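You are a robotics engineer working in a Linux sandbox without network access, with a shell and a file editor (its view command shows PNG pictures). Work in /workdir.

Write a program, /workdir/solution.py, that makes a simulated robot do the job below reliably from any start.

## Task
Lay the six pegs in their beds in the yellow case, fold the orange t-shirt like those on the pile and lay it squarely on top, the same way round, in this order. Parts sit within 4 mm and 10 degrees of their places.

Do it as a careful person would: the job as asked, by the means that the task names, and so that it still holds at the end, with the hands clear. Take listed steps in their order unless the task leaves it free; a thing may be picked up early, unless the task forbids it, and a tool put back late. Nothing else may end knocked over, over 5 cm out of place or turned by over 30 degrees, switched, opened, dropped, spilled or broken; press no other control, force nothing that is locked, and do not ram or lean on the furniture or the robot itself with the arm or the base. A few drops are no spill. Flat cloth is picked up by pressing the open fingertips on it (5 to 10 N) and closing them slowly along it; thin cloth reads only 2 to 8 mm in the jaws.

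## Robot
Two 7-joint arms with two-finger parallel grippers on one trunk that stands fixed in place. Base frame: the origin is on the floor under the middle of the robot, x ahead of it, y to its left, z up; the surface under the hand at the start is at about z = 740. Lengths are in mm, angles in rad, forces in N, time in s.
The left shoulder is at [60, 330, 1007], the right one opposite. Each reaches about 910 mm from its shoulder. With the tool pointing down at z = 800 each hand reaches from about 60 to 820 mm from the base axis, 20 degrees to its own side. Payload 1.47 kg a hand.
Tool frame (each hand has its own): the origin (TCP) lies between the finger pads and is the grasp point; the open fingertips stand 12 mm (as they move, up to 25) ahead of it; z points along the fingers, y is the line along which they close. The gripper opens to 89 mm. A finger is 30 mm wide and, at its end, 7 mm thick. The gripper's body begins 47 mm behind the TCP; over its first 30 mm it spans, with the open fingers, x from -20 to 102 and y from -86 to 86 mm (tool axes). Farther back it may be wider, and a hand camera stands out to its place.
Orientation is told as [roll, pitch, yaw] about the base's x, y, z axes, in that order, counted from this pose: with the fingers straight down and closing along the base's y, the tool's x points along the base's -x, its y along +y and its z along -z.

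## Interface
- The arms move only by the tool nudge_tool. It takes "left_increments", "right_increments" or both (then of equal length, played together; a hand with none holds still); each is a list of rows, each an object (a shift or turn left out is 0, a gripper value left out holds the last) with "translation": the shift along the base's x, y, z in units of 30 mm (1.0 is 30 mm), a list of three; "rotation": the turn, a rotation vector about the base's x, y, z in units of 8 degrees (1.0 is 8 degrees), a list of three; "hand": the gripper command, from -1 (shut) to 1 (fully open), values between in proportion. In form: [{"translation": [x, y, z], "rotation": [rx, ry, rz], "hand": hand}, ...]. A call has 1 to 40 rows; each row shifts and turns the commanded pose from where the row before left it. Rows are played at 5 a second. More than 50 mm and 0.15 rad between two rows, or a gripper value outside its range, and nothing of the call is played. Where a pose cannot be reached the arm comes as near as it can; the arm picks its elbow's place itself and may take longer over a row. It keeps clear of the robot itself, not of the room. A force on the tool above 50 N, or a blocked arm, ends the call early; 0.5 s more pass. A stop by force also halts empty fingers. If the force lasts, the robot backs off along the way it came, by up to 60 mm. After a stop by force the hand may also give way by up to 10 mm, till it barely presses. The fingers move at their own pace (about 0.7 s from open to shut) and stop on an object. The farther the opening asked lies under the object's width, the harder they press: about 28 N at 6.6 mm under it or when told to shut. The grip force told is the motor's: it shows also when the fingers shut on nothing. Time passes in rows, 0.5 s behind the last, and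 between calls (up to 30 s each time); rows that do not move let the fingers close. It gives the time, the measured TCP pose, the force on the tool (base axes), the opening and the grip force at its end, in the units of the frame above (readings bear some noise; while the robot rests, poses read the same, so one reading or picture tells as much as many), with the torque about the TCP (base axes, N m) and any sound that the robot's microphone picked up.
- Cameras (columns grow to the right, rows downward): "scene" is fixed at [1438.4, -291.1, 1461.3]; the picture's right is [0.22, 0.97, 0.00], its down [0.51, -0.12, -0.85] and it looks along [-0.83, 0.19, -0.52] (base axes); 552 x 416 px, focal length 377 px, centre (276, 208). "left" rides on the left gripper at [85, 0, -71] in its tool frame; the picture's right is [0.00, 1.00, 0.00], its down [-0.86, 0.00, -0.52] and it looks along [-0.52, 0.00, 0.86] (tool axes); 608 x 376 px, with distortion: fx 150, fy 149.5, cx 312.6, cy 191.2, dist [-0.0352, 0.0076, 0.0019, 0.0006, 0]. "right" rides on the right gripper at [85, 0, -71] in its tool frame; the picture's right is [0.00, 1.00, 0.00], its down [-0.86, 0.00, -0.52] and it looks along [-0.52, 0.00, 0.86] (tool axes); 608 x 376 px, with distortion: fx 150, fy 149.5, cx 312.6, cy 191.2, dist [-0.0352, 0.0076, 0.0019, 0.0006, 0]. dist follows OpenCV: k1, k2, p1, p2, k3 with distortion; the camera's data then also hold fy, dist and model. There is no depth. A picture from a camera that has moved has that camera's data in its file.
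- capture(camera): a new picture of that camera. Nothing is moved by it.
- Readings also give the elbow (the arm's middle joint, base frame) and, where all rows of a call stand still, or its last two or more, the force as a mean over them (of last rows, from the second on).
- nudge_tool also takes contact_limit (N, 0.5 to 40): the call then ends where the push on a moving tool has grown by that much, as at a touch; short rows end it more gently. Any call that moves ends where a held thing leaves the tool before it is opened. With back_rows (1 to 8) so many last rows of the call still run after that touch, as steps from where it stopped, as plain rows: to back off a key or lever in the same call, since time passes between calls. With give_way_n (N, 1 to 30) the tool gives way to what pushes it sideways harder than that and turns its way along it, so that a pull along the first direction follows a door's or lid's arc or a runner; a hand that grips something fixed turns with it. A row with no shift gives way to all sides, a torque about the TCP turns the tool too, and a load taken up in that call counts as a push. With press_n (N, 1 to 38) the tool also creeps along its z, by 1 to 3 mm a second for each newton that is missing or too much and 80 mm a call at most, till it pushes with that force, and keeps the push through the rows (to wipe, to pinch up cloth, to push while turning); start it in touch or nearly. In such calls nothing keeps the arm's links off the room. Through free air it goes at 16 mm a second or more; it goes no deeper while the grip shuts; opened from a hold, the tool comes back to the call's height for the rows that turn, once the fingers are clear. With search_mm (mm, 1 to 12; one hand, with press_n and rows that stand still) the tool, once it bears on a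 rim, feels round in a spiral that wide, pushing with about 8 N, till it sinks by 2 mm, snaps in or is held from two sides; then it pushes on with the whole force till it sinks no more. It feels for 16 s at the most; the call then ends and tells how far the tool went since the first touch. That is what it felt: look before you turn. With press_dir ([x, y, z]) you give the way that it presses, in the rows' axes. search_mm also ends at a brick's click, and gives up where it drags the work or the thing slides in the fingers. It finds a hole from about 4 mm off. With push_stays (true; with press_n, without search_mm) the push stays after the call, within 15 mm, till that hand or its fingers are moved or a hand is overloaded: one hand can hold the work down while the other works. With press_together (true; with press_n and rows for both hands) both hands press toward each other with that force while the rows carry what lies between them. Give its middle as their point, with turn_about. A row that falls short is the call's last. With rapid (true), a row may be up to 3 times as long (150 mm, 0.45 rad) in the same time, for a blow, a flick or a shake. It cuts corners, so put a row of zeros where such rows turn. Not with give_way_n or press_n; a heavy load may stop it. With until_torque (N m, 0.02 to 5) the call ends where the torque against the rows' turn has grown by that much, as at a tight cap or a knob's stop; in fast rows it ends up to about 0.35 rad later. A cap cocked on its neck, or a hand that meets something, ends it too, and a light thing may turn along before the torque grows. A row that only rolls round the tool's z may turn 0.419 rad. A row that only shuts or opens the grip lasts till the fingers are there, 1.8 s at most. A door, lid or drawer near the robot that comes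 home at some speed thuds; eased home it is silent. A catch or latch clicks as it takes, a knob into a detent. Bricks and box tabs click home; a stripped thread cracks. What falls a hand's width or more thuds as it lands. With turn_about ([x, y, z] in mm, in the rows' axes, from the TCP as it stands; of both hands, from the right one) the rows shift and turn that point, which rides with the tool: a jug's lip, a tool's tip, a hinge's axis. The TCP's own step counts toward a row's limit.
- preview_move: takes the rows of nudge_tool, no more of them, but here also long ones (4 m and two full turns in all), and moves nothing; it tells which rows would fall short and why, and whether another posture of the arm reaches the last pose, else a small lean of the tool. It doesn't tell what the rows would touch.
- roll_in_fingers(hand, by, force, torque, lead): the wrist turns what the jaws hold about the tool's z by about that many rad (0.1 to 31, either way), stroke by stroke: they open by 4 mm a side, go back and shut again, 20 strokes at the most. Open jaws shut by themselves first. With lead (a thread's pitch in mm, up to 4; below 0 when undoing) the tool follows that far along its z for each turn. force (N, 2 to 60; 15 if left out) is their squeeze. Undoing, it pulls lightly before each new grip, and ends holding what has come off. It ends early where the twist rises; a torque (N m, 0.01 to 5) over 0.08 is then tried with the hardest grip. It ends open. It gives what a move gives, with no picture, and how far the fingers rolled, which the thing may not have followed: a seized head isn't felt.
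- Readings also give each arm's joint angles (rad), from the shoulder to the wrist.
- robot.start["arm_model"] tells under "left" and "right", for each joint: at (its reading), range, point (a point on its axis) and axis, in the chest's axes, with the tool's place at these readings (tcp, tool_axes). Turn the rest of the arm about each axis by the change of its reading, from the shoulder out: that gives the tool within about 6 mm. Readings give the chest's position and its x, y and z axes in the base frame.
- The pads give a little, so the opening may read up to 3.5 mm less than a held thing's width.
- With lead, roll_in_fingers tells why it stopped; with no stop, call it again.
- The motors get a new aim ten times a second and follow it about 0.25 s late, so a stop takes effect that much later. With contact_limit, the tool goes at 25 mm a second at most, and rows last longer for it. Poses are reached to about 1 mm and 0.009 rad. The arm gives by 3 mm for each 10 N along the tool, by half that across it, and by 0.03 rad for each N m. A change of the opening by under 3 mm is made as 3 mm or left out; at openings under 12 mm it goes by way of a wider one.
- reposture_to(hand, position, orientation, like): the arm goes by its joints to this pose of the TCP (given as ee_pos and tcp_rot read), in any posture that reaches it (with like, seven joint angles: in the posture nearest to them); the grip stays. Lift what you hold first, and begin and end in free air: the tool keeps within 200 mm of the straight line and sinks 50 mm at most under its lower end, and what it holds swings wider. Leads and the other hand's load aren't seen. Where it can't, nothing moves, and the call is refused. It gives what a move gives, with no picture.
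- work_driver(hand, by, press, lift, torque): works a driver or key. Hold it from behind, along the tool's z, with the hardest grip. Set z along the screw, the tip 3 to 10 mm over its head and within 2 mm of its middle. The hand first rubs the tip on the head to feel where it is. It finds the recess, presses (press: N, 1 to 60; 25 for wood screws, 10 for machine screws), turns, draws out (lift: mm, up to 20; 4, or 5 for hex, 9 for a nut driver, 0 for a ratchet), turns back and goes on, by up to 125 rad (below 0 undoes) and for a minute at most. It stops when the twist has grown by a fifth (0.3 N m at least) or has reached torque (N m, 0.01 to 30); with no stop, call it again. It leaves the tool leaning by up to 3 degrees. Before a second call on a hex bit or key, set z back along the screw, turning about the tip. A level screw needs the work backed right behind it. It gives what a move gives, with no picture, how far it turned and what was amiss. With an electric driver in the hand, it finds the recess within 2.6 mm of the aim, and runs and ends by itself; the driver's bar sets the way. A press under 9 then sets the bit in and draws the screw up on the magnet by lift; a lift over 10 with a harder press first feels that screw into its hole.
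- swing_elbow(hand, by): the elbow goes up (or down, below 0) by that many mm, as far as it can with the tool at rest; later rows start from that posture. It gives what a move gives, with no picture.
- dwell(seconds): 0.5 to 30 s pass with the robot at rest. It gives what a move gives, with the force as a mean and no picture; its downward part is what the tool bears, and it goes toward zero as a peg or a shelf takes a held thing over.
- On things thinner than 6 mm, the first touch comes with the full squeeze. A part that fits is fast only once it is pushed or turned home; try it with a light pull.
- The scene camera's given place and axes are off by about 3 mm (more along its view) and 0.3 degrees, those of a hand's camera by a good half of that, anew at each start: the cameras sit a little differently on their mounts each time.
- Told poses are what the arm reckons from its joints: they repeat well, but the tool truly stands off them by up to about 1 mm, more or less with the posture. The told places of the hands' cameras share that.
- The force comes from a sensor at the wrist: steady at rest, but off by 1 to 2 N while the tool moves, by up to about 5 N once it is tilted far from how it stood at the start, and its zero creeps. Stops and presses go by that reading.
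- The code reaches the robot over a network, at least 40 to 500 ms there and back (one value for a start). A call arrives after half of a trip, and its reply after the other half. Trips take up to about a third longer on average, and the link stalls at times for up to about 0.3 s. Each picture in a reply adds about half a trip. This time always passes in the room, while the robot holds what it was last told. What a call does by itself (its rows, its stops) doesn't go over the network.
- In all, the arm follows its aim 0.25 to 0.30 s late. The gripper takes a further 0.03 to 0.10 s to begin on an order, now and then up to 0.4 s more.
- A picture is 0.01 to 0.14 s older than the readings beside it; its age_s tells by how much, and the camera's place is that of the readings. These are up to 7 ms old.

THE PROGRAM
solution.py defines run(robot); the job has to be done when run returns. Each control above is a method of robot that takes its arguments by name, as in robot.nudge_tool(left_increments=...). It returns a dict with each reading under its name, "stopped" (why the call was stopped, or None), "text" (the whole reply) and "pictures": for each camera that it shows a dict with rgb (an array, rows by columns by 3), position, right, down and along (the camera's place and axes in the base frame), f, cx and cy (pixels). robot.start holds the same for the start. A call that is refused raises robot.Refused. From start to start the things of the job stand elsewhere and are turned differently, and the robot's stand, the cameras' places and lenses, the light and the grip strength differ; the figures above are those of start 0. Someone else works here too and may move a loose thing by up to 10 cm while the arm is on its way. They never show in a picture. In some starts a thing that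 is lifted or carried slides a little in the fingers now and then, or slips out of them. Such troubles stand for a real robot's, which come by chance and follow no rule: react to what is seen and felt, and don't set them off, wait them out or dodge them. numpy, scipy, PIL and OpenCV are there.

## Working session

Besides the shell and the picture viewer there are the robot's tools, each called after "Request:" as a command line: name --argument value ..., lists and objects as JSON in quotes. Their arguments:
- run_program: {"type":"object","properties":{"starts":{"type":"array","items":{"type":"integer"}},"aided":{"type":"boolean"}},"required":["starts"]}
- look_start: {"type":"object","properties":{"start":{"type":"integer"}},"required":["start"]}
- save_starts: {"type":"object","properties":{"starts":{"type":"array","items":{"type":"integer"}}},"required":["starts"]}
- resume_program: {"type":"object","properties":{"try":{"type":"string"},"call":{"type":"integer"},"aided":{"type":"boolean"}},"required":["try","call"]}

Start 0 reads:
time_s: 0.0
left_ee_pos: [453.2, 664.4, 1058.4]
left_tcp_rot: [0.0, 0.0, -0.002]
left_contact_force: [0.0, 0.0, 0.0]
left_torque: [0.0, 0.0, 0.0]
left_grip_width: 88.8
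left_gripper_force: 0.0
left_joint angles: [-0.459, 0.131, -0.267, 1.627, 0.035, 1.389, 2.41]
left_elbow: [132.8, 382.2, 1291.0]
right_ee_pos: [406.4, -221.1, 1094.2]
right_tcp_rot: [0.002, 0.0, -0.002]
right_contact_force: [0.0, 0.0, 0.0]
right_torque: [0.0, 0.0, 0.0]
right_grip_width: 88.8
right_gripper_force: 0.1
right_joint angles: [1.372, -0.607, -0.761, 2.037, -0.403, 1.569, -2.433]
right_elbow: [69.1, -470.1, 1269.0]
chest position: [-0.1, -0.1, 1007.0]
chest axes: [[1.0, -0.0004, 0.0], [0.0004, 1.0, 0.0], [0.0, 0.0, 1.0]]
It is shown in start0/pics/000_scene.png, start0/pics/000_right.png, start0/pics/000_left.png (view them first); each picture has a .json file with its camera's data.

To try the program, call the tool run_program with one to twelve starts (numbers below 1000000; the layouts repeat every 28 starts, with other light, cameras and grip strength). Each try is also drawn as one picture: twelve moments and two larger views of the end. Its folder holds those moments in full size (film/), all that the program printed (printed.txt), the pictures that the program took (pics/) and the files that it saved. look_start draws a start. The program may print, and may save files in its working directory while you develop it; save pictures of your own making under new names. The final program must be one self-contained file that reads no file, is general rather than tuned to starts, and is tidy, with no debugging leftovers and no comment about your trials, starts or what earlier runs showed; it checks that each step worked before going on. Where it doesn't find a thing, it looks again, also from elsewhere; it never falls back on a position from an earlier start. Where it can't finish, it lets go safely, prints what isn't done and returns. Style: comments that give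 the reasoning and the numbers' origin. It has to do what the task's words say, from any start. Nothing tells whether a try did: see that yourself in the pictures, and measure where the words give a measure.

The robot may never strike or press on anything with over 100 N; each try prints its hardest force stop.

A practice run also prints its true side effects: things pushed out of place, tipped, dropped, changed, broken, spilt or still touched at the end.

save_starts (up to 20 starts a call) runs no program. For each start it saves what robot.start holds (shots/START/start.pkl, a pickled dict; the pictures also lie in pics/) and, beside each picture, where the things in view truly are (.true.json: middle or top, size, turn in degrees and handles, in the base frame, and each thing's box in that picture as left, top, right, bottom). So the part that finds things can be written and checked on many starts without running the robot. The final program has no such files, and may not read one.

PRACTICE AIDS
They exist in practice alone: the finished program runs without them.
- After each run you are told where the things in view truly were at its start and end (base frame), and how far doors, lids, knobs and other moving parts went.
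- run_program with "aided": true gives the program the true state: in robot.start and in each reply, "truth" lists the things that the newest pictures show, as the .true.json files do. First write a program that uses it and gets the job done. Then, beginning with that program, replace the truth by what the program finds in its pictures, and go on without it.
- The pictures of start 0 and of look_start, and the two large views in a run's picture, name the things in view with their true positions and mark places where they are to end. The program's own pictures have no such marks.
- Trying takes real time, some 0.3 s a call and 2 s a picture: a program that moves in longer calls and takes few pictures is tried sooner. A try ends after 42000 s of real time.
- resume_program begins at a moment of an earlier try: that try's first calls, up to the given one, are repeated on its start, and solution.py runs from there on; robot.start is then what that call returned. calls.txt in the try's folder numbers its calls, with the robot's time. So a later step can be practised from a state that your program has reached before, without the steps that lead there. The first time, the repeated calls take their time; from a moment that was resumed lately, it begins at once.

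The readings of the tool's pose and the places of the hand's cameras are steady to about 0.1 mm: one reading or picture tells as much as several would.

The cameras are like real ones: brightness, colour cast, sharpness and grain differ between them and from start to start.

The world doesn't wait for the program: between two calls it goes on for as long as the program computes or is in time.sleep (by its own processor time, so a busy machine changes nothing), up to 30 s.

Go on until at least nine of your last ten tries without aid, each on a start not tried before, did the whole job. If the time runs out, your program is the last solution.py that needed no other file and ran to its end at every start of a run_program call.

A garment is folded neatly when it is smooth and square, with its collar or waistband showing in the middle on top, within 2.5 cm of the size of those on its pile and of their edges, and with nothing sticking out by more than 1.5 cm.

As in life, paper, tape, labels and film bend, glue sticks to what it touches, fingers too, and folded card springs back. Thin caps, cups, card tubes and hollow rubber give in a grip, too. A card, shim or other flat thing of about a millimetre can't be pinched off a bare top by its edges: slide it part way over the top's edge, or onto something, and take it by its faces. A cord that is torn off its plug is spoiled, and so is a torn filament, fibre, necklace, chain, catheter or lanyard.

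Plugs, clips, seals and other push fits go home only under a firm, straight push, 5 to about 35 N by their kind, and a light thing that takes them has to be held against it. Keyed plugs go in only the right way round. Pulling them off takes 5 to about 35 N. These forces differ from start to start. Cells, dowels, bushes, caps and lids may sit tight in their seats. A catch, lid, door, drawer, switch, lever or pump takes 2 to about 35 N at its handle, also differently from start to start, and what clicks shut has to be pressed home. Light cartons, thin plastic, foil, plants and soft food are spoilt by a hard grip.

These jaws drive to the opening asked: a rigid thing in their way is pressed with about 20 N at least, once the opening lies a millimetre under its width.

```bash
cd /workdir; ls -laR . | head -50; cat start0/pics/*.json; nproc; python3 -V; pip list 2>/dev/null
```

```text
.:
total 16
drwxr-xr-x  4 agent agent 4096 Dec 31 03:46 .
drwxr-xr-x 22 root  root  4096 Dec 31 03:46 ..
drwxr-xr-x  2 agent agent 4096 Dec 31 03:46 pics
drwxr-xr-x  3 agent agent 4096 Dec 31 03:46 start0

./pics:
total 8
drwxr-xr-x 2 agent agent 4096 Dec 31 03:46 .
drwxr-xr-x 4 agent agent 4096 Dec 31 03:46 ..

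./start0:
total 12
drwxr-xr-x 3 agent agent 4096 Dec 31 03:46 .
drwxr-xr-x 4 agent agent 4096 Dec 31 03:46 ..
drwxr-xr-x 2 agent agent 4096 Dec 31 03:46 pics

./start0/pics:
total 1012
drwxr-xr-x 2 agent agent   4096 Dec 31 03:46 .
drwxr-xr-x 3 agent agent   4096 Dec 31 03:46 ..
-rw-r--r-- 1 agent agent    273 Jan  1  1970 000_left.json
-rw-r--r-- 1 agent agent 314775 Jan  1  1970 000_left.png
-rw-r--r-- 1 agent agent    271 Jan  1  1970 000_right.json
-rw-r--r-- 1 agent agent 299820 Jan  1  1970 000_right.png
-rw-r--r-- 1 agent agent    197 Jan  1  1970 000_scene.json
-rw-r--r-- 1 agent agent 396683 Jan  1  1970 000_scene.png
{"position": [367.8, 663.6, 1129.1], "right": [0.0009, 1.0, -0.0002], "down": [0.8564, -0.0007, 0.5165], "along": [0.5165, -0.0006, -0.8563], "f": 150.0, "cx": 312.6, "cy": 191.2, "fy": 149.5, "dist": [-0.0352, 0.0076, 0.0019, 0.0006, 0], "model": "radial", "age_s": 0.086}{"position": [320.1, -220.4, 1165.3], "right": [0.0013, 1.0, 0.0019], "down": [0.8558, -0.0021, 0.5174], "along": [0.5174, 0.001, -0.8558], "f": 150.0, "cx": 312.6, "cy": 191.2, "fy": 149.5, "dist": [-0.0352, 0.0076, 0.0019, 0.0006, 0], "model": "radial", "age_s": 0.063}{"position": [1438.4, -291.1, 1461.3], "right": [0.2248, 0.9744, 0.0], "down": [0.5078, -0.1172, -0.8535], "along": [-0.8316, 0.1919, -0.5211], "f": 377.3, "cx": 276.0, "cy": 208.0, "age_s": 0.068}2
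Python 3.13.15
```

View /workdir/start0/pics/000_scene.png

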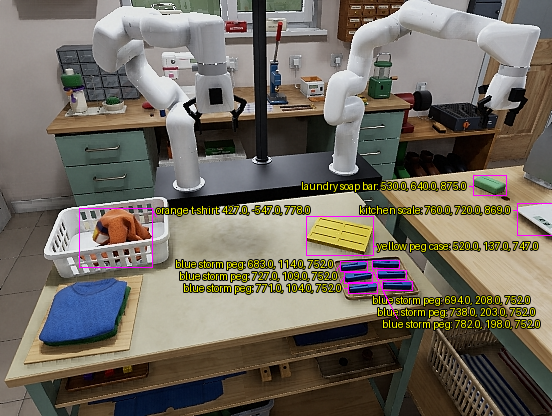

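View /workdir/start0/pics/000_right.png

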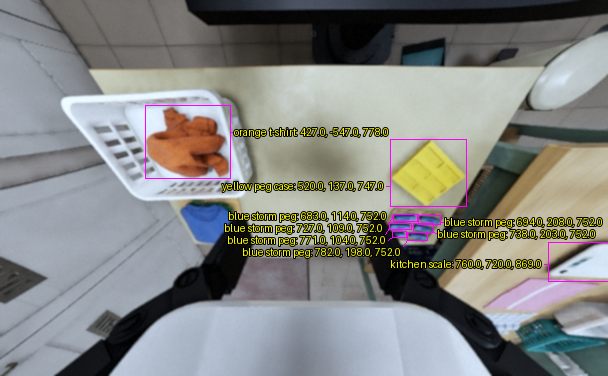

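View /workdir/start0/pics/000_left.png

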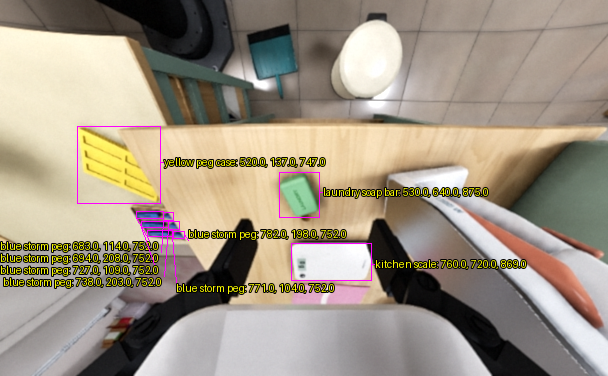

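Request:
save_starts --starts '[0,1,2,3,4,5,6,7,8,9,10,11,12,13]'

```text
shots/0: start.pkl, pics/000_scene.true.json, pics/000_right.true.json, pics/000_left.true.json
shots/1: start.pkl, pics/000_scene.true.json, pics/000_right.true.json, pics/000_left.true.json
shots/2: start.pkl, pics/000_scene.true.json, pics/000_right.true.json, pics/000_left.true.json
shots/3: start.pkl, pics/000_scene.true.json, pics/000_right.true.json, pics/000_left.true.json
shots/4: start.pkl, pics/000_scene.true.json, pics/000_right.true.json, pics/000_left.true.json
shots/5: start.pkl, pics/000_scene.true.json, pics/000_right.true.json, pics/000_left.true.json
shots/6: start.pkl, pics/000_scene.true.json, pics/000_right.true.json, pics/000_left.true.json
shots/7: start.pkl, pics/000_scene.true.json, pics/000_right.true.json, pics/000_left.true.json
shots/8: start.pkl, pics/000_scene.true.json, pics/000_right.true.json, pics/000_left.true.json
shots/9: start.pkl, pics/000_scene.true.json, pics/000_right.true.json, pics/000_left.true.json
shots/10: start.pkl, pics/000_scene.true.json, pics/000_right.true.json, pics/000_left.true.json
shots/11: start.pkl, pics/000_scene.true.json, pics/000_right.true.json, pics/000_left.true.json
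shots/12: start.pkl, pics/000_scene.true.json, pics/000_right.true.json, pics/000_left.true.json
shots/13: start.pkl, pics/000_scene.true.json, pics/000_right.true.json, pics/000_left.true.json
```

Request:
look_start --start 1

```text
time_s: 0.0
left_ee_pos: [283.6, 662.1, 1052.2]
left_tcp_rot: [0.0, 0.002, 0.0]
left_contact_force: [0.0, 0.0, 0.0]
left_torque: [0.0, 0.0, 0.0]
left_grip_width: 88.8
left_gripper_force: 0.0
left_joint angles: [-0.497, -0.293, -0.417, 2.07, -0.12, 1.344, 2.272]
left_elbow: [16.1, 329.9, 1301.1]
right_ee_pos: [460.6, -45.9, 1104.0]
right_tcp_rot: [0.0, -0.001, 0.0]
right_contact_force: [0.0, 0.0, 0.0]
right_torque: [0.0, 0.0, 0.0]
right_grip_width: 88.8
right_gripper_force: 0.0
right_joint angles: [0.469, 0.054, 0.155, 1.587, -0.009, 1.503, -2.519]
right_elbow: [117.0, -291.9, 1297.0]
chest position: [-0.1, -0.1, 1007.1]
chest axes: [[1.0, -0.0004, 0.0], [0.0004, 1.0, 0.0], [0.0, 0.0, 1.0]]
pictures: runs/002_start1/pics/000_scene.png, runs/002_start1/pics/000_right.png, runs/002_start1/pics/000_left.png
```

Request:
save_starts --starts '[14,15,16,17,18,19,20,21,22,23,24,25,26,27]'

```text
shots/14: start.pkl, pics/000_scene.true.json, pics/000_right.true.json, pics/000_left.true.json
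shots/15: start.pkl, pics/000_scene.true.json, pics/000_right.true.json, pics/000_left.true.json
shots/16: start.pkl, pics/000_scene.true.json, pics/000_right.true.json, pics/000_left.true.json
shots/17: start.pkl, pics/000_scene.true.json, pics/000_right.true.json, pics/000_left.true.json
shots/18: start.pkl, pics/000_scene.true.json, pics/000_right.true.json, pics/000_left.true.json
shots/19: start.pkl, pics/000_scene.true.json, pics/000_right.true.json, pics/000_left.true.json
shots/20: start.pkl, pics/000_scene.true.json, pics/000_right.true.json, pics/000_left.true.json
shots/21: start.pkl, pics/000_scene.true.json, pics/000_right.true.json, pics/000_left.true.json
shots/22: start.pkl, pics/000_scene.true.json, pics/000_right.true.json, pics/000_left.true.json
shots/23: start.pkl, pics/000_scene.true.json, pics/000_right.true.json, pics/000_left.true.json
shots/24: start.pkl, pics/000_scene.true.json, pics/000_right.true.json, pics/000_left.true.json
shots/25: start.pkl, pics/000_scene.true.json, pics/000_right.true.json, pics/000_left.true.json
shots/26: start.pkl, pics/000_scene.true.json, pics/000_right.true.json, pics/000_left.true.json
shots/27: start.pkl, pics/000_scene.true.json, pics/000_right.true.json, pics/000_left.true.json
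```

```bash
cd /workdir; cat shots/0/pics/000_scene.true.json; echo; ls shots/0/pics; python3 -c "
import pickle
s=pickle.load(open('shots/0/start.pkl','rb'))
for k,v in s.items():
    if k!='pictures': print(k,v)
print({k:{a:(b if a!='rgb' else b.shape) for a,b in v.items()} for k,v in s['pictures'].items()})
"; python3 -c "
import importlib.metadata as m
print([(d.name,d.version) for d in m.distributions()])"; free -g; which gcc g++ cc
```

```text
{"time_s": 0.0, "things": [{"name": "yellow peg case", "centre": [520.0, 137.0, 747.0], "size": [184.0, 140.0, 15.0], "yaw": -125.0, "tilt": 0, "foot_top_z": [740.0, 755.0], "box": [306, 216, 373, 255]}, {"name": "blue storm peg", "centre": [683.0, 114.0, 752.0], "size": [76.0, 19.0, 16.0], "yaw": 89.0, "tilt": 0, "foot_top_z": [744.0, 760.0], "box": [340, 261, 367, 271]}, {"name": "blue storm peg", "centre": [694.0, 208.0, 752.0], "size": [76.0, 19.0, 16.0], "yaw": 76.0, "tilt": 0, "foot_top_z": [744.0, 760.0], "box": [372, 260, 399, 268]}, {"name": "blue storm peg", "centre": [727.0, 109.0, 752.0], "size": [76.0, 19.0, 16.0], "yaw": -93.0, "tilt": 0, "foot_top_z": [744.0, 760.0], "box": [344, 272, 372, 283]}, {"name": "blue storm peg", "centre": [738.0, 203.0, 752.0], "size": [76.0, 19.0, 16.0], "yaw": -103.0, "tilt": 0, "foot_top_z": [744.0, 760.0], "box": [377, 270, 406, 279]}, {"name": "blue storm peg", "centre": [771.0, 104.0, 752.0], "size": [76.0, 19.0, 16.0], "yaw": 87.0, "tilt": 0, "foot_top_z": [744.0, 760.0], "box": [348, 282, 377, 293]}, {"name": "blue storm peg", "centre": [782.0, 198.0, 752.0], "size": [76.0, 19.0, 16.0], "yaw": 78.0, "tilt": 0, "foot_top_z": [744.0, 760.0], "box": [382, 281, 412, 290]}, {"name": "orange t-shirt", "centre": [427.0, -547.0, 778.0], "corners": [[466.0, -659.0, 753.0], [510.0, -480.0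, 753.0], [362.0, -467.0, 759.0], [333.0, -596.0, 747.0]], "top_z": 860.0, "own_corners": [[522.0, -512.0, 747.0], [430.0, -512.0, 745.0], [356.0, -477.0, 748.0], [464.0, -641.0, 745.0]], "lies_open": 0.23, "neck": [334.0, -591.0, 755.0], "box": [79, 208, 152, 267]}, {"name": "laundry soap bar", "centre": [530.0, 640.0, 875.0], "size": [85.0, 55.0, 30.0], "yaw": -160.0, "tilt": 0, "foot_top_z": [860.0, 890.0], "box": [473, 175, 506, 195]}, {"name": "kitchen scale", "centre": [760.0, 720.0, 869.0], "size": [170.0, 220.0, 18.0], "yaw": 0.0, "tilt": 0, "foot_top_z": [860.0, 878.0], "box": [517, 203, 552, 235]}]}
000_left.json
000_left.png
000_left.true.json
000_right.json
000_right.png
000_right.true.json
000_scene.json
000_scene.png
000_scene.true.json
stopped None
text time_s: 0.0
left_ee_pos: [453.2, 664.4, 1058.4]
left_tcp_rot: [0.0, 0.0, -0.002]
left_contact_force: [0.0, 0.0, 0.0]
left_torque: [0.0, 0.0, 0.0]
left_grip_width: 88.8
left_gripper_force: 0.0
left_joint angles: [-0.459, 0.131, -0.267, 1.627, 0.035, 1.389, 2.41]
left_elbow: [132.8, 382.2, 1291.0]
right_ee_pos: [406.4, -221.1, 1094.2]
right_tcp_rot: [0.002, 0.0, -0.002]
right_contact_force: [0.0, 0.0, 0.0]
right_torque: [0.0, 0.0, 0.0]
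right_grip_width: 88.8
right_gripper_force: 0.1
right_joint angles: [1.372, -0.607, -0.761, 2.037, -0.403, 1.569, -2.433]
right_elbow: [69.1, -470.1, 1269.0]
chest position: [-0.1, -0.1, 1007.0]
chest axes: [[1.0, -0.0004, 0.0], [0.0004, 1.0, 0.0], [0.0, 0.0, 1.0]]
time_s 0.0
left_ee_pos [453.2, 664.4, 1058.4]
left_tcp_rot [0.0, 0.0, -0.002]
left_contact_force [0.0, 0.0, 0.0]
left_torque [0.0, 0.0, 0.0]
left_grip_width 88.8
left_gripper_force 0.0
left_joint angles [-0.459, 0.131, -0.267, 1.627, 0.035, 1.389, 2.41]
left_elbow [132.8, 382.2, 1291.0]
right_ee_pos [406.4, -221.1, 1094.2]
right_tcp_rot [0.002, 0.0, -0.002]
right_contact_force [0.0, 0.0, 0.0]
right_torque [0.0, 0.0, 0.0]
right_grip_width 88.8
right_gripper_force 0.1
right_joint angles [1.372, -0.607, -0.761, 2.037, -0.403, 1.569, -2.433]
right_elbow [69.1, -470.1, 1269.0]
chest position [-0.1, -0.1, 1007.0]
chest axes [[1.0, -0.0004, 0.0], [0.0004, 1.0, 0.0], [0.0, 0.0, 1.0]]
arm_model {'left': {'at': [-0.45937, 0.1316, -0.26704, 1.62577, 0.03491, 1.38911, 2.41047], 'range': [[-3.05433, 3.05433], [-2.02458, 2.05949], [-3.05433, 3.05433], [-0.05236, 3.15905], [-3.05433, 3.05433], [-1.65806, 3.10669], [-3.05433, 3.05433]], 'point': [[60.0, 330.0, 0.0], [60.0, 330.0, 0.0], [94.5, 347.1, 290.5], [133.3, 381.7, 283.8], [396.5, 613.8, 298.0], [396.5, 613.8, 298.0], [453.1, 664.5, 201.0]], 'axis': [[0.0, 0.0, -1.0], [-0.4433, 0.8964, 0.0], [-0.1177, -0.0582, -0.9913], [-0.662, 0.7487, 0.0346], [-0.7326, -0.6562, 0.181], [-0.6672, 0.7449, 0.0004], [0.0005, 0.0, 1.0]], 'slides': [False, False, False, False, False, False, False], 'tcp': [453.0, 664.5, 51.2], 'tool_axes': [[-1.0, 0.0008, 0.0005], [0.0008, 1.0, 0.0], [-0.0005, 0.0, -1.0]]}, 'right': {'at': [1.3727, -0.6072, -0.76166, 2.0361, -0.40387, 1.56975, -2.43247],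 'range': [[-3.05433, 3.05433], [-2.02458, 2.05949], [-3.05433, 3.05433], [-0.05236, 3.15905], [-3.05433, 3.05433], [-1.65806, 3.10669], [-3.05433, 3.05433]], 'point': [[60.0, -330.0, 0.0], [60.0, -330.0, 0.0], [27.1, -493.9, 240.6], [68.7, -470.5, 262.3], [348.7, -270.9, 333.8], [348.7, -270.9, 333.8], [406.5, -221.3, 236.9]], 'axis': [[0.0, 0.0, 1.0], [-0.9804, 0.1969, 0.0], [-0.1123, -0.5594, 0.8212], [-0.598, 0.6981, 0.3938], [0.7596, 0.6503, 0.0006], [-0.6503, 0.7596, 0.0008], [0.0008, 0.0017, -1.0]], 'slides': [False, False, False, False, False, False, False], 'tcp': [406.7, -221.1, 87.1], 'tool_axes': [[-1.0, 0.001, -0.0008], [0.001, 1.0, 0.0017], [0.0008, 0.0017, -1.0]]}}
{'scene': {'position': array([1438.4, -291.1, 1461.3]), 'right': array([0.2248, 0.9744, 0.    ]), 'down': array([ 0.5078, -0.1172, -0.8535]), 'along': array([-0.8316,  0.1919, -0.5211]), 'f': 377.3, 'cx': 276.0, 'cy': 208.0, 'age_s': 0.068, 'rgb': (416, 552, 3)}, 'right': {'position': array([ 320.1, -220.4, 1165.3]), 'right': array([0.0013, 1.    , 0.0019]), 'down': array([ 0.8558, -0.0021,  0.5174]), 'along': array([ 0.5174,  0.001 , -0.8558]), 'f': 150.0, 'cx': 312.6, 'cy': 191.2, 'fy': 149.5, 'dist': array([-0.0352,  0.0076,  0.0019,  0.0006,  0.    ]), 'model': 'radial', 'age_s': 0.063, 'rgb': (376, 608, 3)}, 'left': {'position': array([ 367.8,  663.6, 1129.1]), 'right': array([ 9.e-04,  1.e+00, -2.e-04]), 'down': array([ 8.564e-01, -7.000e-04,  5.165e-01]), 'along': array([ 5.165e-01, -6.000e-04, -8.563e-01]), 'f': 150.0, 'cx': 312.6, 'cy': 191.2, 'fy': 149.5, 'dist': array([-0.0352,  0.0076,  0.0019,  0.0006,  0.    ]), 'model': 'radial', 'age_s': 0.086, 'rgb': (376, 608, 3)}}
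[('opencv-python-headless', '4.12.0.88'), ('PyOpenGL', '3.1.10'), ('scipy', '1.16.1'), ('pillow', '12.3.0'), ('fsspec', '2024.12.0'), ('numpy', '2.3.5'), ('absl-py', '2.2.2'), ('glfw', '2.10.0'), ('mujoco', '3.10.0'), ('etils', '1.12.0'), ('typing_extensions', '4.15.0'), ('importlib_resources', '6.4.4'), ('zipp', '3.21.0')]
               total        used        free      shared  buff/cache   available
Mem:               3           0           3           0           0           3
Swap:              0           0           0which: no gcc in (/usr/local/sbin:/usr/local/bin:/usr/sbin:/usr/bin:/sbin:/bin)
which: no g++ in (/usr/local/sbin:/usr/local/bin:/usr/sbin:/usr/bin:/sbin:/bin)
which: no cc in (/usr/local/sbin:/usr/local/bin:/usr/sbin:/usr/bin:/sbin:/bin)
```

```bash
cd /workdir; mkdir -p tmp dev; cat > dev/montage.py <<'E'
import sys,cv2,numpy as np
def montage(files,out,cols=3,scale=1.0,labels=None):
    ims=[cv2.imread(f) if isinstance(f,str) else f for f in files]
    ims=[cv2.resize(i,None,fx=scale,fy=scale,interpolation=cv2.INTER_CUBIC if scale>1 else cv2.INTER_AREA) for i in ims]
    h=max(i.shape[0] for i in ims);w=max(i.shape[1] for i in ims)
    rows=(len(ims)+cols-1)//cols
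    M=np.zeros((rows*h,cols*w,3),np.uint8)
    for k,i in enumerate(ims):
        y,x=k//cols*h,k%cols*w
        M[y:y+i.shape[0],x:x+i.shape[1]]=i
        l=labels[k] if labels else (files[k][-34:] if isinstance(files[k],str) else str(k))
        cv2.putText(M,str(l),(x+3,y+14),0,0.5,(0,0,0),3);cv2.putText(M,str(l),(x+3,y+14),0,0.5,(0,255,255),1)
    cv2.imwrite(out,M)
if __name__=='__main__':
    montage(sys.argv[4:],sys.argv[1],int(sys.argv[2]),float(sys.argv[3]))
E
python3 dev/montage.py tmp/m1.png 3 1 shots/{1..9}/pics/000_scene.png
python3 dev/montage.py tmp/m2.png 3 1 shots/{10..18}/pics/000_scene.png
python3 dev/montage.py tmp/m3.png 3 1 shots/{19..27}/pics/000_scene.png
python3 -c "
import json,pickle
for s in range(28):
    T={}
    st=pickle.load(open(f'shots/{s}/start.pkl','rb'))
    print(s, st['left_ee_pos'], st['right_ee_pos'], st['pictures']['scene']['position'], st['pictures']['scene']['f'], st['chest position'])
    th=json.load(open(f'shots/{s}/pics/000_scene.true.json'))['things']
    print('   ',' | '.join(f\"{t['name'][:8]} {[int(c) for c in t['centre']]} {t.get('yaw','')}\" for i,t in enumerate(th) if i in (0,1,6) or 'storm' not in t['name']), th[0]['size'], th[1]['size'])
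"
```

```text
0 [453.2, 664.4, 1058.4] [406.4, -221.1, 1094.2] [1438.4 -291.1 1461.3] 377.3 [-0.1, -0.1, 1007.0]
    yellow p [520, 137, 747] -125.0 | blue sto [683, 114, 752] 89.0 | blue sto [782, 198, 752] 78.0 | orange t [427, -547, 778]  | laundry  [530, 640, 875] -160.0 | kitchen  [760, 720, 869] 0.0 [184.0, 140.0, 15.0] [76.0, 19.0, 16.0]
1 [283.6, 662.1, 1052.2] [460.6, -45.9, 1104.0] [1247.4  182.7 1725.2] 404.4 [-0.1, -0.1, 1007.1]
    yellow p [515, 281, 747] -174.0 | blue sto [682, 315, 752] 86.0 | blue sto [785, 392, 752] 75.0 | orange t [431, -350, 778]  | laundry  [530, 840, 875] -160.0 [184.0, 140.0, 15.0] [76.0, 19.0, 16.0]
2 [301.9, 649.0, 1085.9] [450.5, -107.6, 1034.7] [1359.2  356.8 1567.4] 385.6 [0.0, -0.1, 1006.9]
    yellow p [512, 258, 747] -103.0 | blue sto [692, 268, 752] 92.0 | blue sto [786, 356, 752] 81.0 | orange t [430, -408, 778]  | laundry  [530, 790, 875] -160.0 | small wh [428, -419, 785] 89.0 [184.0, 140.0, 15.0] [76.0, 19.0, 16.0]
3 [351.8, 604.4, 1054.8] [420.6, -193.0, 1087.9] [1245.2  225.5 1679.4] 355.9 [0.1, 0.0, 1007.0]
    yellow p [512, 140, 747] 6.0 | blue sto [686, 151, 752] 95.0 | blue sto [775, 244, 752] 84.0 | orange t [417, -474, 778]  | laundry  [530, 690, 875] -160.0 | small wh [415, -485, 785] 89.0 [184.0, 140.0, 15.0] [76.0, 19.0, 16.0]
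4 [397.1, 238.3, 1105.2] [473.7, -136.0, 1042.9] [1105.4  483.2 1448.8] 401.1 [0.1, 0.2, 1007.1]
    yellow p [468, 246, 747] -112.0 | blue sto [631, 227, 752] 96.0 | blue sto [718, 322, 752] 85.0 | orange t [373, -443, 778]  | small wh [371, -453, 785] 86.0 [184.0, 140.0, 15.0] [76.0, 19.0, 16.0]
5 [436.3, 319.6, 1045.0] [444.1, -130.0, 1030.3] [1070.4 -348.2 1670.7] 414.9 [0.0, 0.1, 1007.0]
    yellow p [507, 304, 747] 149.0 | blue sto [694, 250, 752] 96.0 | blue sto [782, 345, 752] 85.0 | orange t [435, -404, 778]  | small wh [434, -414, 785] 92.0 | peg tray [738, 298, 746] 90.0 [184.0, 140.0, 15.0] [76.0, 19.0, 16.0]
6 [300.0, 650.7, 1089.7] [384.8, -73.1, 1096.8] [1153.7  349.8 1769.1] 365.3 [-0.0, 0.1, 1006.9]
    yellow p [507, 258, 747] 43.0 | blue sto [683, 277, 752] 91.0 | blue sto [778, 364, 752] 80.0 | orange t [431, -400, 778]  | laundry  [530, 790, 875] -160.0 [184.0, 140.0, 15.0] [76.0, 19.0, 16.0]
7 [341.5, 615.4, 1112.9] [365.0, -142.1, 1087.9] [ 774.1 -552.2 1796.3] 313.6 [0.0, 0.1, 1007.3]
    yellow p [500, 186, 747] -40.0 | blue sto [691, 178, 752] 96.0 | blue sto [779, 272, 752] 85.0 | orange t [425, -480, 778]  | laundry  [530, 690, 875] -160.0 [184.0, 140.0, 15.0] [76.0, 19.0, 16.0]
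8 [328.6, 627.3, 1052.7] [428.0, -175.5, 1046.7] [ 968.1 -679.4 1605.3] 383.0 [-0.1, 0.1, 1007.0]
    yellow p [588, 186, 747] 94.0 | blue sto [720, 229, 752] 89.0 | blue sto [820, 311, 752] 78.0 | orange t [471, -420, 778]  | laundry  [580, 740, 875] -160.0 | small wh [469, -431, 785] 88.0 [184.0, 140.0, 15.0] [76.0, 19.0, 16.0]
9 [321.5, 633.3, 1023.2] [451.0, -103.1, 1025.3] [1241.3  335.6 1678. ] 371.7 [0.0, 0.0, 1007.0]
    yellow p [533, 225, 747] 100.0 | blue sto [679, 220, 752] 97.0 | blue sto [765, 316, 752] 86.0 | orange t [431, -450, 778]  | laundry  [530, 740, 875] -160.0 | small wh [430, -460, 785] 90.0 [184.0, 140.0, 15.0] [76.0, 19.0, 16.0]
10 [400.8, 335.8, 1064.8] [389.0, -47.9, 1085.0] [ 808.2  493.  1702.6] 340.6 [-0.2, -0.2, 1007.0]
    yellow p [507, 335, 747] -68.0 | blue sto [676, 259, 752] 105.0 | blue sto [749, 365, 752] 94.0 | orange t [421, -401, 778]  | peg tray [712, 312, 746] 99.0 [184.0, 140.0, 15.0] [76.0, 19.0, 16.0]
11 [295.1, 654.4, 1118.3] [385.6, -68.4, 1067.6] [ 608.9  891.6 1652.7] 443.2 [-0.0, -0.0, 1007.0]
    yellow p [482, 301, 747] -132.0 | blue sto [672, 264, 752] 94.0 | blue sto [763, 355, 752] 83.0 | orange t [435, -404, 778]  | laundry  [530, 790, 875] -160.0 [184.0, 140.0, 15.0] [76.0, 19.0, 16.0]
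12 [457.6, 659.8, 1054.5] [404.8, -223.6, 1054.6] [1293.9  606.4 1494.5] 368.4 [-0.0, -0.1, 1006.9]
    yellow p [489, 119, 747] 140.0 | blue sto [695, 100, 752] 99.0 | blue sto [779, 198, 752] 88.0 | orange t [420, -550, 778]  | laundry  [530, 640, 875] -160.0 | kitchen  [760, 720, 869] 0.0 | kitchen  [815, 634, 879]  | small wh [418, -561, 785] 87.0 [184.0, 140.0, 15.0] [76.0, 19.0, 16.0]
13 [447.4, 356.0, 1046.5] [449.7, -109.2, 1012.0] [1252.6  308.6 1513. ] 441.3 [0.0, 0.1, 1006.9]
    yellow p [503, 307, 747] 81.0 | blue sto [692, 268, 752] 94.0 | blue sto [784, 359, 752] 83.0 | orange t [419, -368, 778]  | small wh [416, -378, 785] 83.0 | peg tray [738, 313, 746] 88.0 [184.0, 140.0, 15.0] [76.0, 19.0, 16.0]
14 [429.4, 317.3, 1064.3] [387.2, -58.9, 1071.0] [1151.6  -25.7 1677.1] 425.4 [-0.1, 0.0, 1006.9]
    yellow p [488, 273, 747] -40.0 | blue sto [676, 255, 752] 102.0 | blue sto [754, 357, 752] 91.0 | orange t [424, -399, 778]  | peg tray [715, 306, 746] 96.0 [184.0, 140.0, 15.0] [76.0, 19.0, 16.0]
15 [450.3, 667.6, 1057.8] [398.2, -234.2, 1103.0] [1131.7 -567.8 1565.5] 414.0 [-0.1, 0.1, 1007.0]
    yellow p [467, 143, 747] -58.0 | blue sto [625, 122, 752] 97.0 | blue sto [711, 218, 752] 86.0 | orange t [375, -562, 778]  | laundry  [480, 640, 875] -160.0 | kitchen  [710, 720, 869] 0.0 | kitchen  [765, 634, 879]  [184.0, 140.0, 15.0] [76.0, 19.0, 16.0]
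16 [301.9, 649.0, 1057.0] [374.2, -115.4, 1071.9] [1243.4 -232.9 1633.1] 433.4 [-0.1, 0.1, 1006.9]
    yellow p [492, 243, 747] 170.0 | blue sto [678, 274, 752] 93.0 | blue sto [771, 364, 752] 82.0 | orange t [431, -400, 778]  | laundry  [530, 790, 875] -160.0 | small wh [430, -410, 785] 90.0 [184.0, 140.0, 15.0] [76.0, 19.0, 16.0]
17 [429.8, 293.3, 1010.0] [443.4, -133.3, 1057.4] [1036.4 -957.5 1751.1] 571.5 [0.0, 0.1, 1007.1]
    yellow p [531, 293, 747] -19.0 | blue sto [722, 209, 752] 97.0 | blue sto [809, 304, 752] 86.0 | orange t [481, -450, 778]  | peg tray [765, 256, 746] 91.0 | small wh [480, -460, 785] 90.0 [184.0, 140.0, 15.0] [76.0, 19.0, 16.0]
18 [426.6, 179.8, 1080.7] [376.6, -107.5, 1117.9] [1213.6 -431.3 1472.9] 423.1 [-0.1, 0.1, 1006.9]
    yellow p [471, 186, 747] 18.0 | blue sto [635, 222, 752] 92.0 | blue sto [729, 310, 752] 81.0 | orange t [372, -424, 778]  | peg tray [682, 266, 746] 86.0 [184.0, 140.0, 15.0] [76.0, 19.0, 16.0]
19 [393.6, 243.8, 1105.4] [381.5, -84.9, 1061.7] [ 976.4 -525.8 1644.3] 440.4 [0.0, -0.1, 1007.0]
    yellow p [521, 264, 747] -79.0 | blue sto [684, 248, 752] 86.0 | blue sto [786, 327, 752] 75.0 | orange t [421, -385, 778]  | small wh [418, -396, 785] 86.0 [184.0, 140.0, 15.0] [76.0, 19.0, 16.0]
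20 [462.7, 271.6, 1032.7] [443.5, -130.7, 1041.0] [1366.   112.5 1903.7] 571.5 [-0.0, 0.2, 1007.0]
    yellow p [451, 238, 747] 42.0 | blue sto [635, 217, 752] 91.0 | blue sto [730, 304, 752] 80.0 | orange t [383, -426, 778]  | peg tray [682, 260, 746] 85.0 | small wh [381, -436, 785] 88.0 [184.0, 140.0, 15.0] [76.0, 19.0, 16.0]
21 [450.6, 667.7, 1011.1] [422.4, -189.6, 1062.4] [1400.4 -310.8 1507. ] 382.9 [0.0, -0.1, 1007.0]
    yellow p [521, 130, 747] 44.0 | blue sto [691, 128, 752] 96.0 | blue sto [779, 222, 752] 85.0 | orange t [422, -544, 778]  | laundry  [530, 640, 875] -160.0 | kitchen  [760, 720, 869] 0.0 | kitchen  [815, 634, 879]  [184.0, 140.0, 15.0] [76.0, 19.0, 16.0]
22 [392.3, 246.5, 1112.8] [381.4, -88.7, 1103.3] [1318.1  139.8 1466.9] 453.3 [0.1, -0.2, 1007.0]
    yellow p [533, 204, 747] 70.0 | blue sto [688, 209, 752] 96.0 | blue sto [776, 303, 752] 85.0 | orange t [423, -457, 778]  [184.0, 140.0, 15.0] [76.0, 19.0, 16.0]
23 [449.5, 669.0, 1050.2] [436.0, -157.3, 1050.5] [1089.6 -519.7 1650.6] 405.6 [-0.0, 0.1, 1007.1]
    yellow p [466, 144, 747] -46.0 | blue sto [632, 127, 752] 96.0 | blue sto [720, 220, 752] 85.0 | orange t [381, -550, 778]  | laundry  [480, 640, 875] -160.0 | kitchen  [710, 720, 869] 0.0 | kitchen  [765, 634, 879]  [184.0, 140.0, 15.0] [76.0, 19.0, 16.0]
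24 [451.3, 666.6, 1046.1] [362.3, -148.7, 1117.1] [1146.6  203.8 1833.3] 338.4 [-0.1, -0.0, 1007.0]
    yellow p [509, 132, 747] 78.0 | blue sto [675, 120, 752] 98.0 | blue sto [760, 217, 752] 87.0 | orange t [432, -549, 778]  | laundry  [530, 640, 875] -160.0 | kitchen  [760, 720, 869] 0.0 | kitchen  [815, 634, 879]  [184.0, 140.0, 15.0] [76.0, 19.0, 16.0]
25 [297.9, 652.1, 1118.3] [445.6, -123.5, 1048.4] [1298.1 -190.4 1653.2] 452.6 [0.1, 0.1, 1007.0]
    yellow p [523, 274, 747] -142.0 | blue sto [691, 278, 752] 96.0 | blue sto [779, 372, 752] 85.0 | orange t [419, -396, 778]  | laundry  [530, 790, 875] -160.0 | small wh [417, -407, 785] 87.0 [184.0, 140.0, 15.0] [76.0, 19.0, 16.0]
26 [344.0, 309.0, 1110.7] [457.4, -69.7, 1027.9] [1239.1 -100.4 1579.6] 415.9 [-0.1, -0.1, 1007.0]
    yellow p [473, 308, 747] -122.0 | blue sto [641, 328, 752] 96.0 | blue sto [729, 422, 752] 85.0 | orange t [382, -354, 778]  | small wh [381, -364, 785] 90.0 [184.0, 140.0, 15.0] [76.0, 19.0, 16.0]
27 [276.7, 667.4, 1084.9] [455.0, -85.2, 1028.6] [1395.8 -245.7 1443.8] 447.3 [-0.1, 0.0, 1007.0]
    yellow p [523, 308, 747] -85.0 | blue sto [675, 310, 752] 104.0 | blue sto [749, 415, 752] 93.0 | orange t [417, -366, 778]  | laundry  [530, 840, 875] -160.0 | small wh [415, -376, 785] 90.0 | folded b [693, -355, 776] 89.0 | folded g [689, -351, 756] 88.0 [184.0, 140.0, 15.0] [76.0, 19.0, 16.0]
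```

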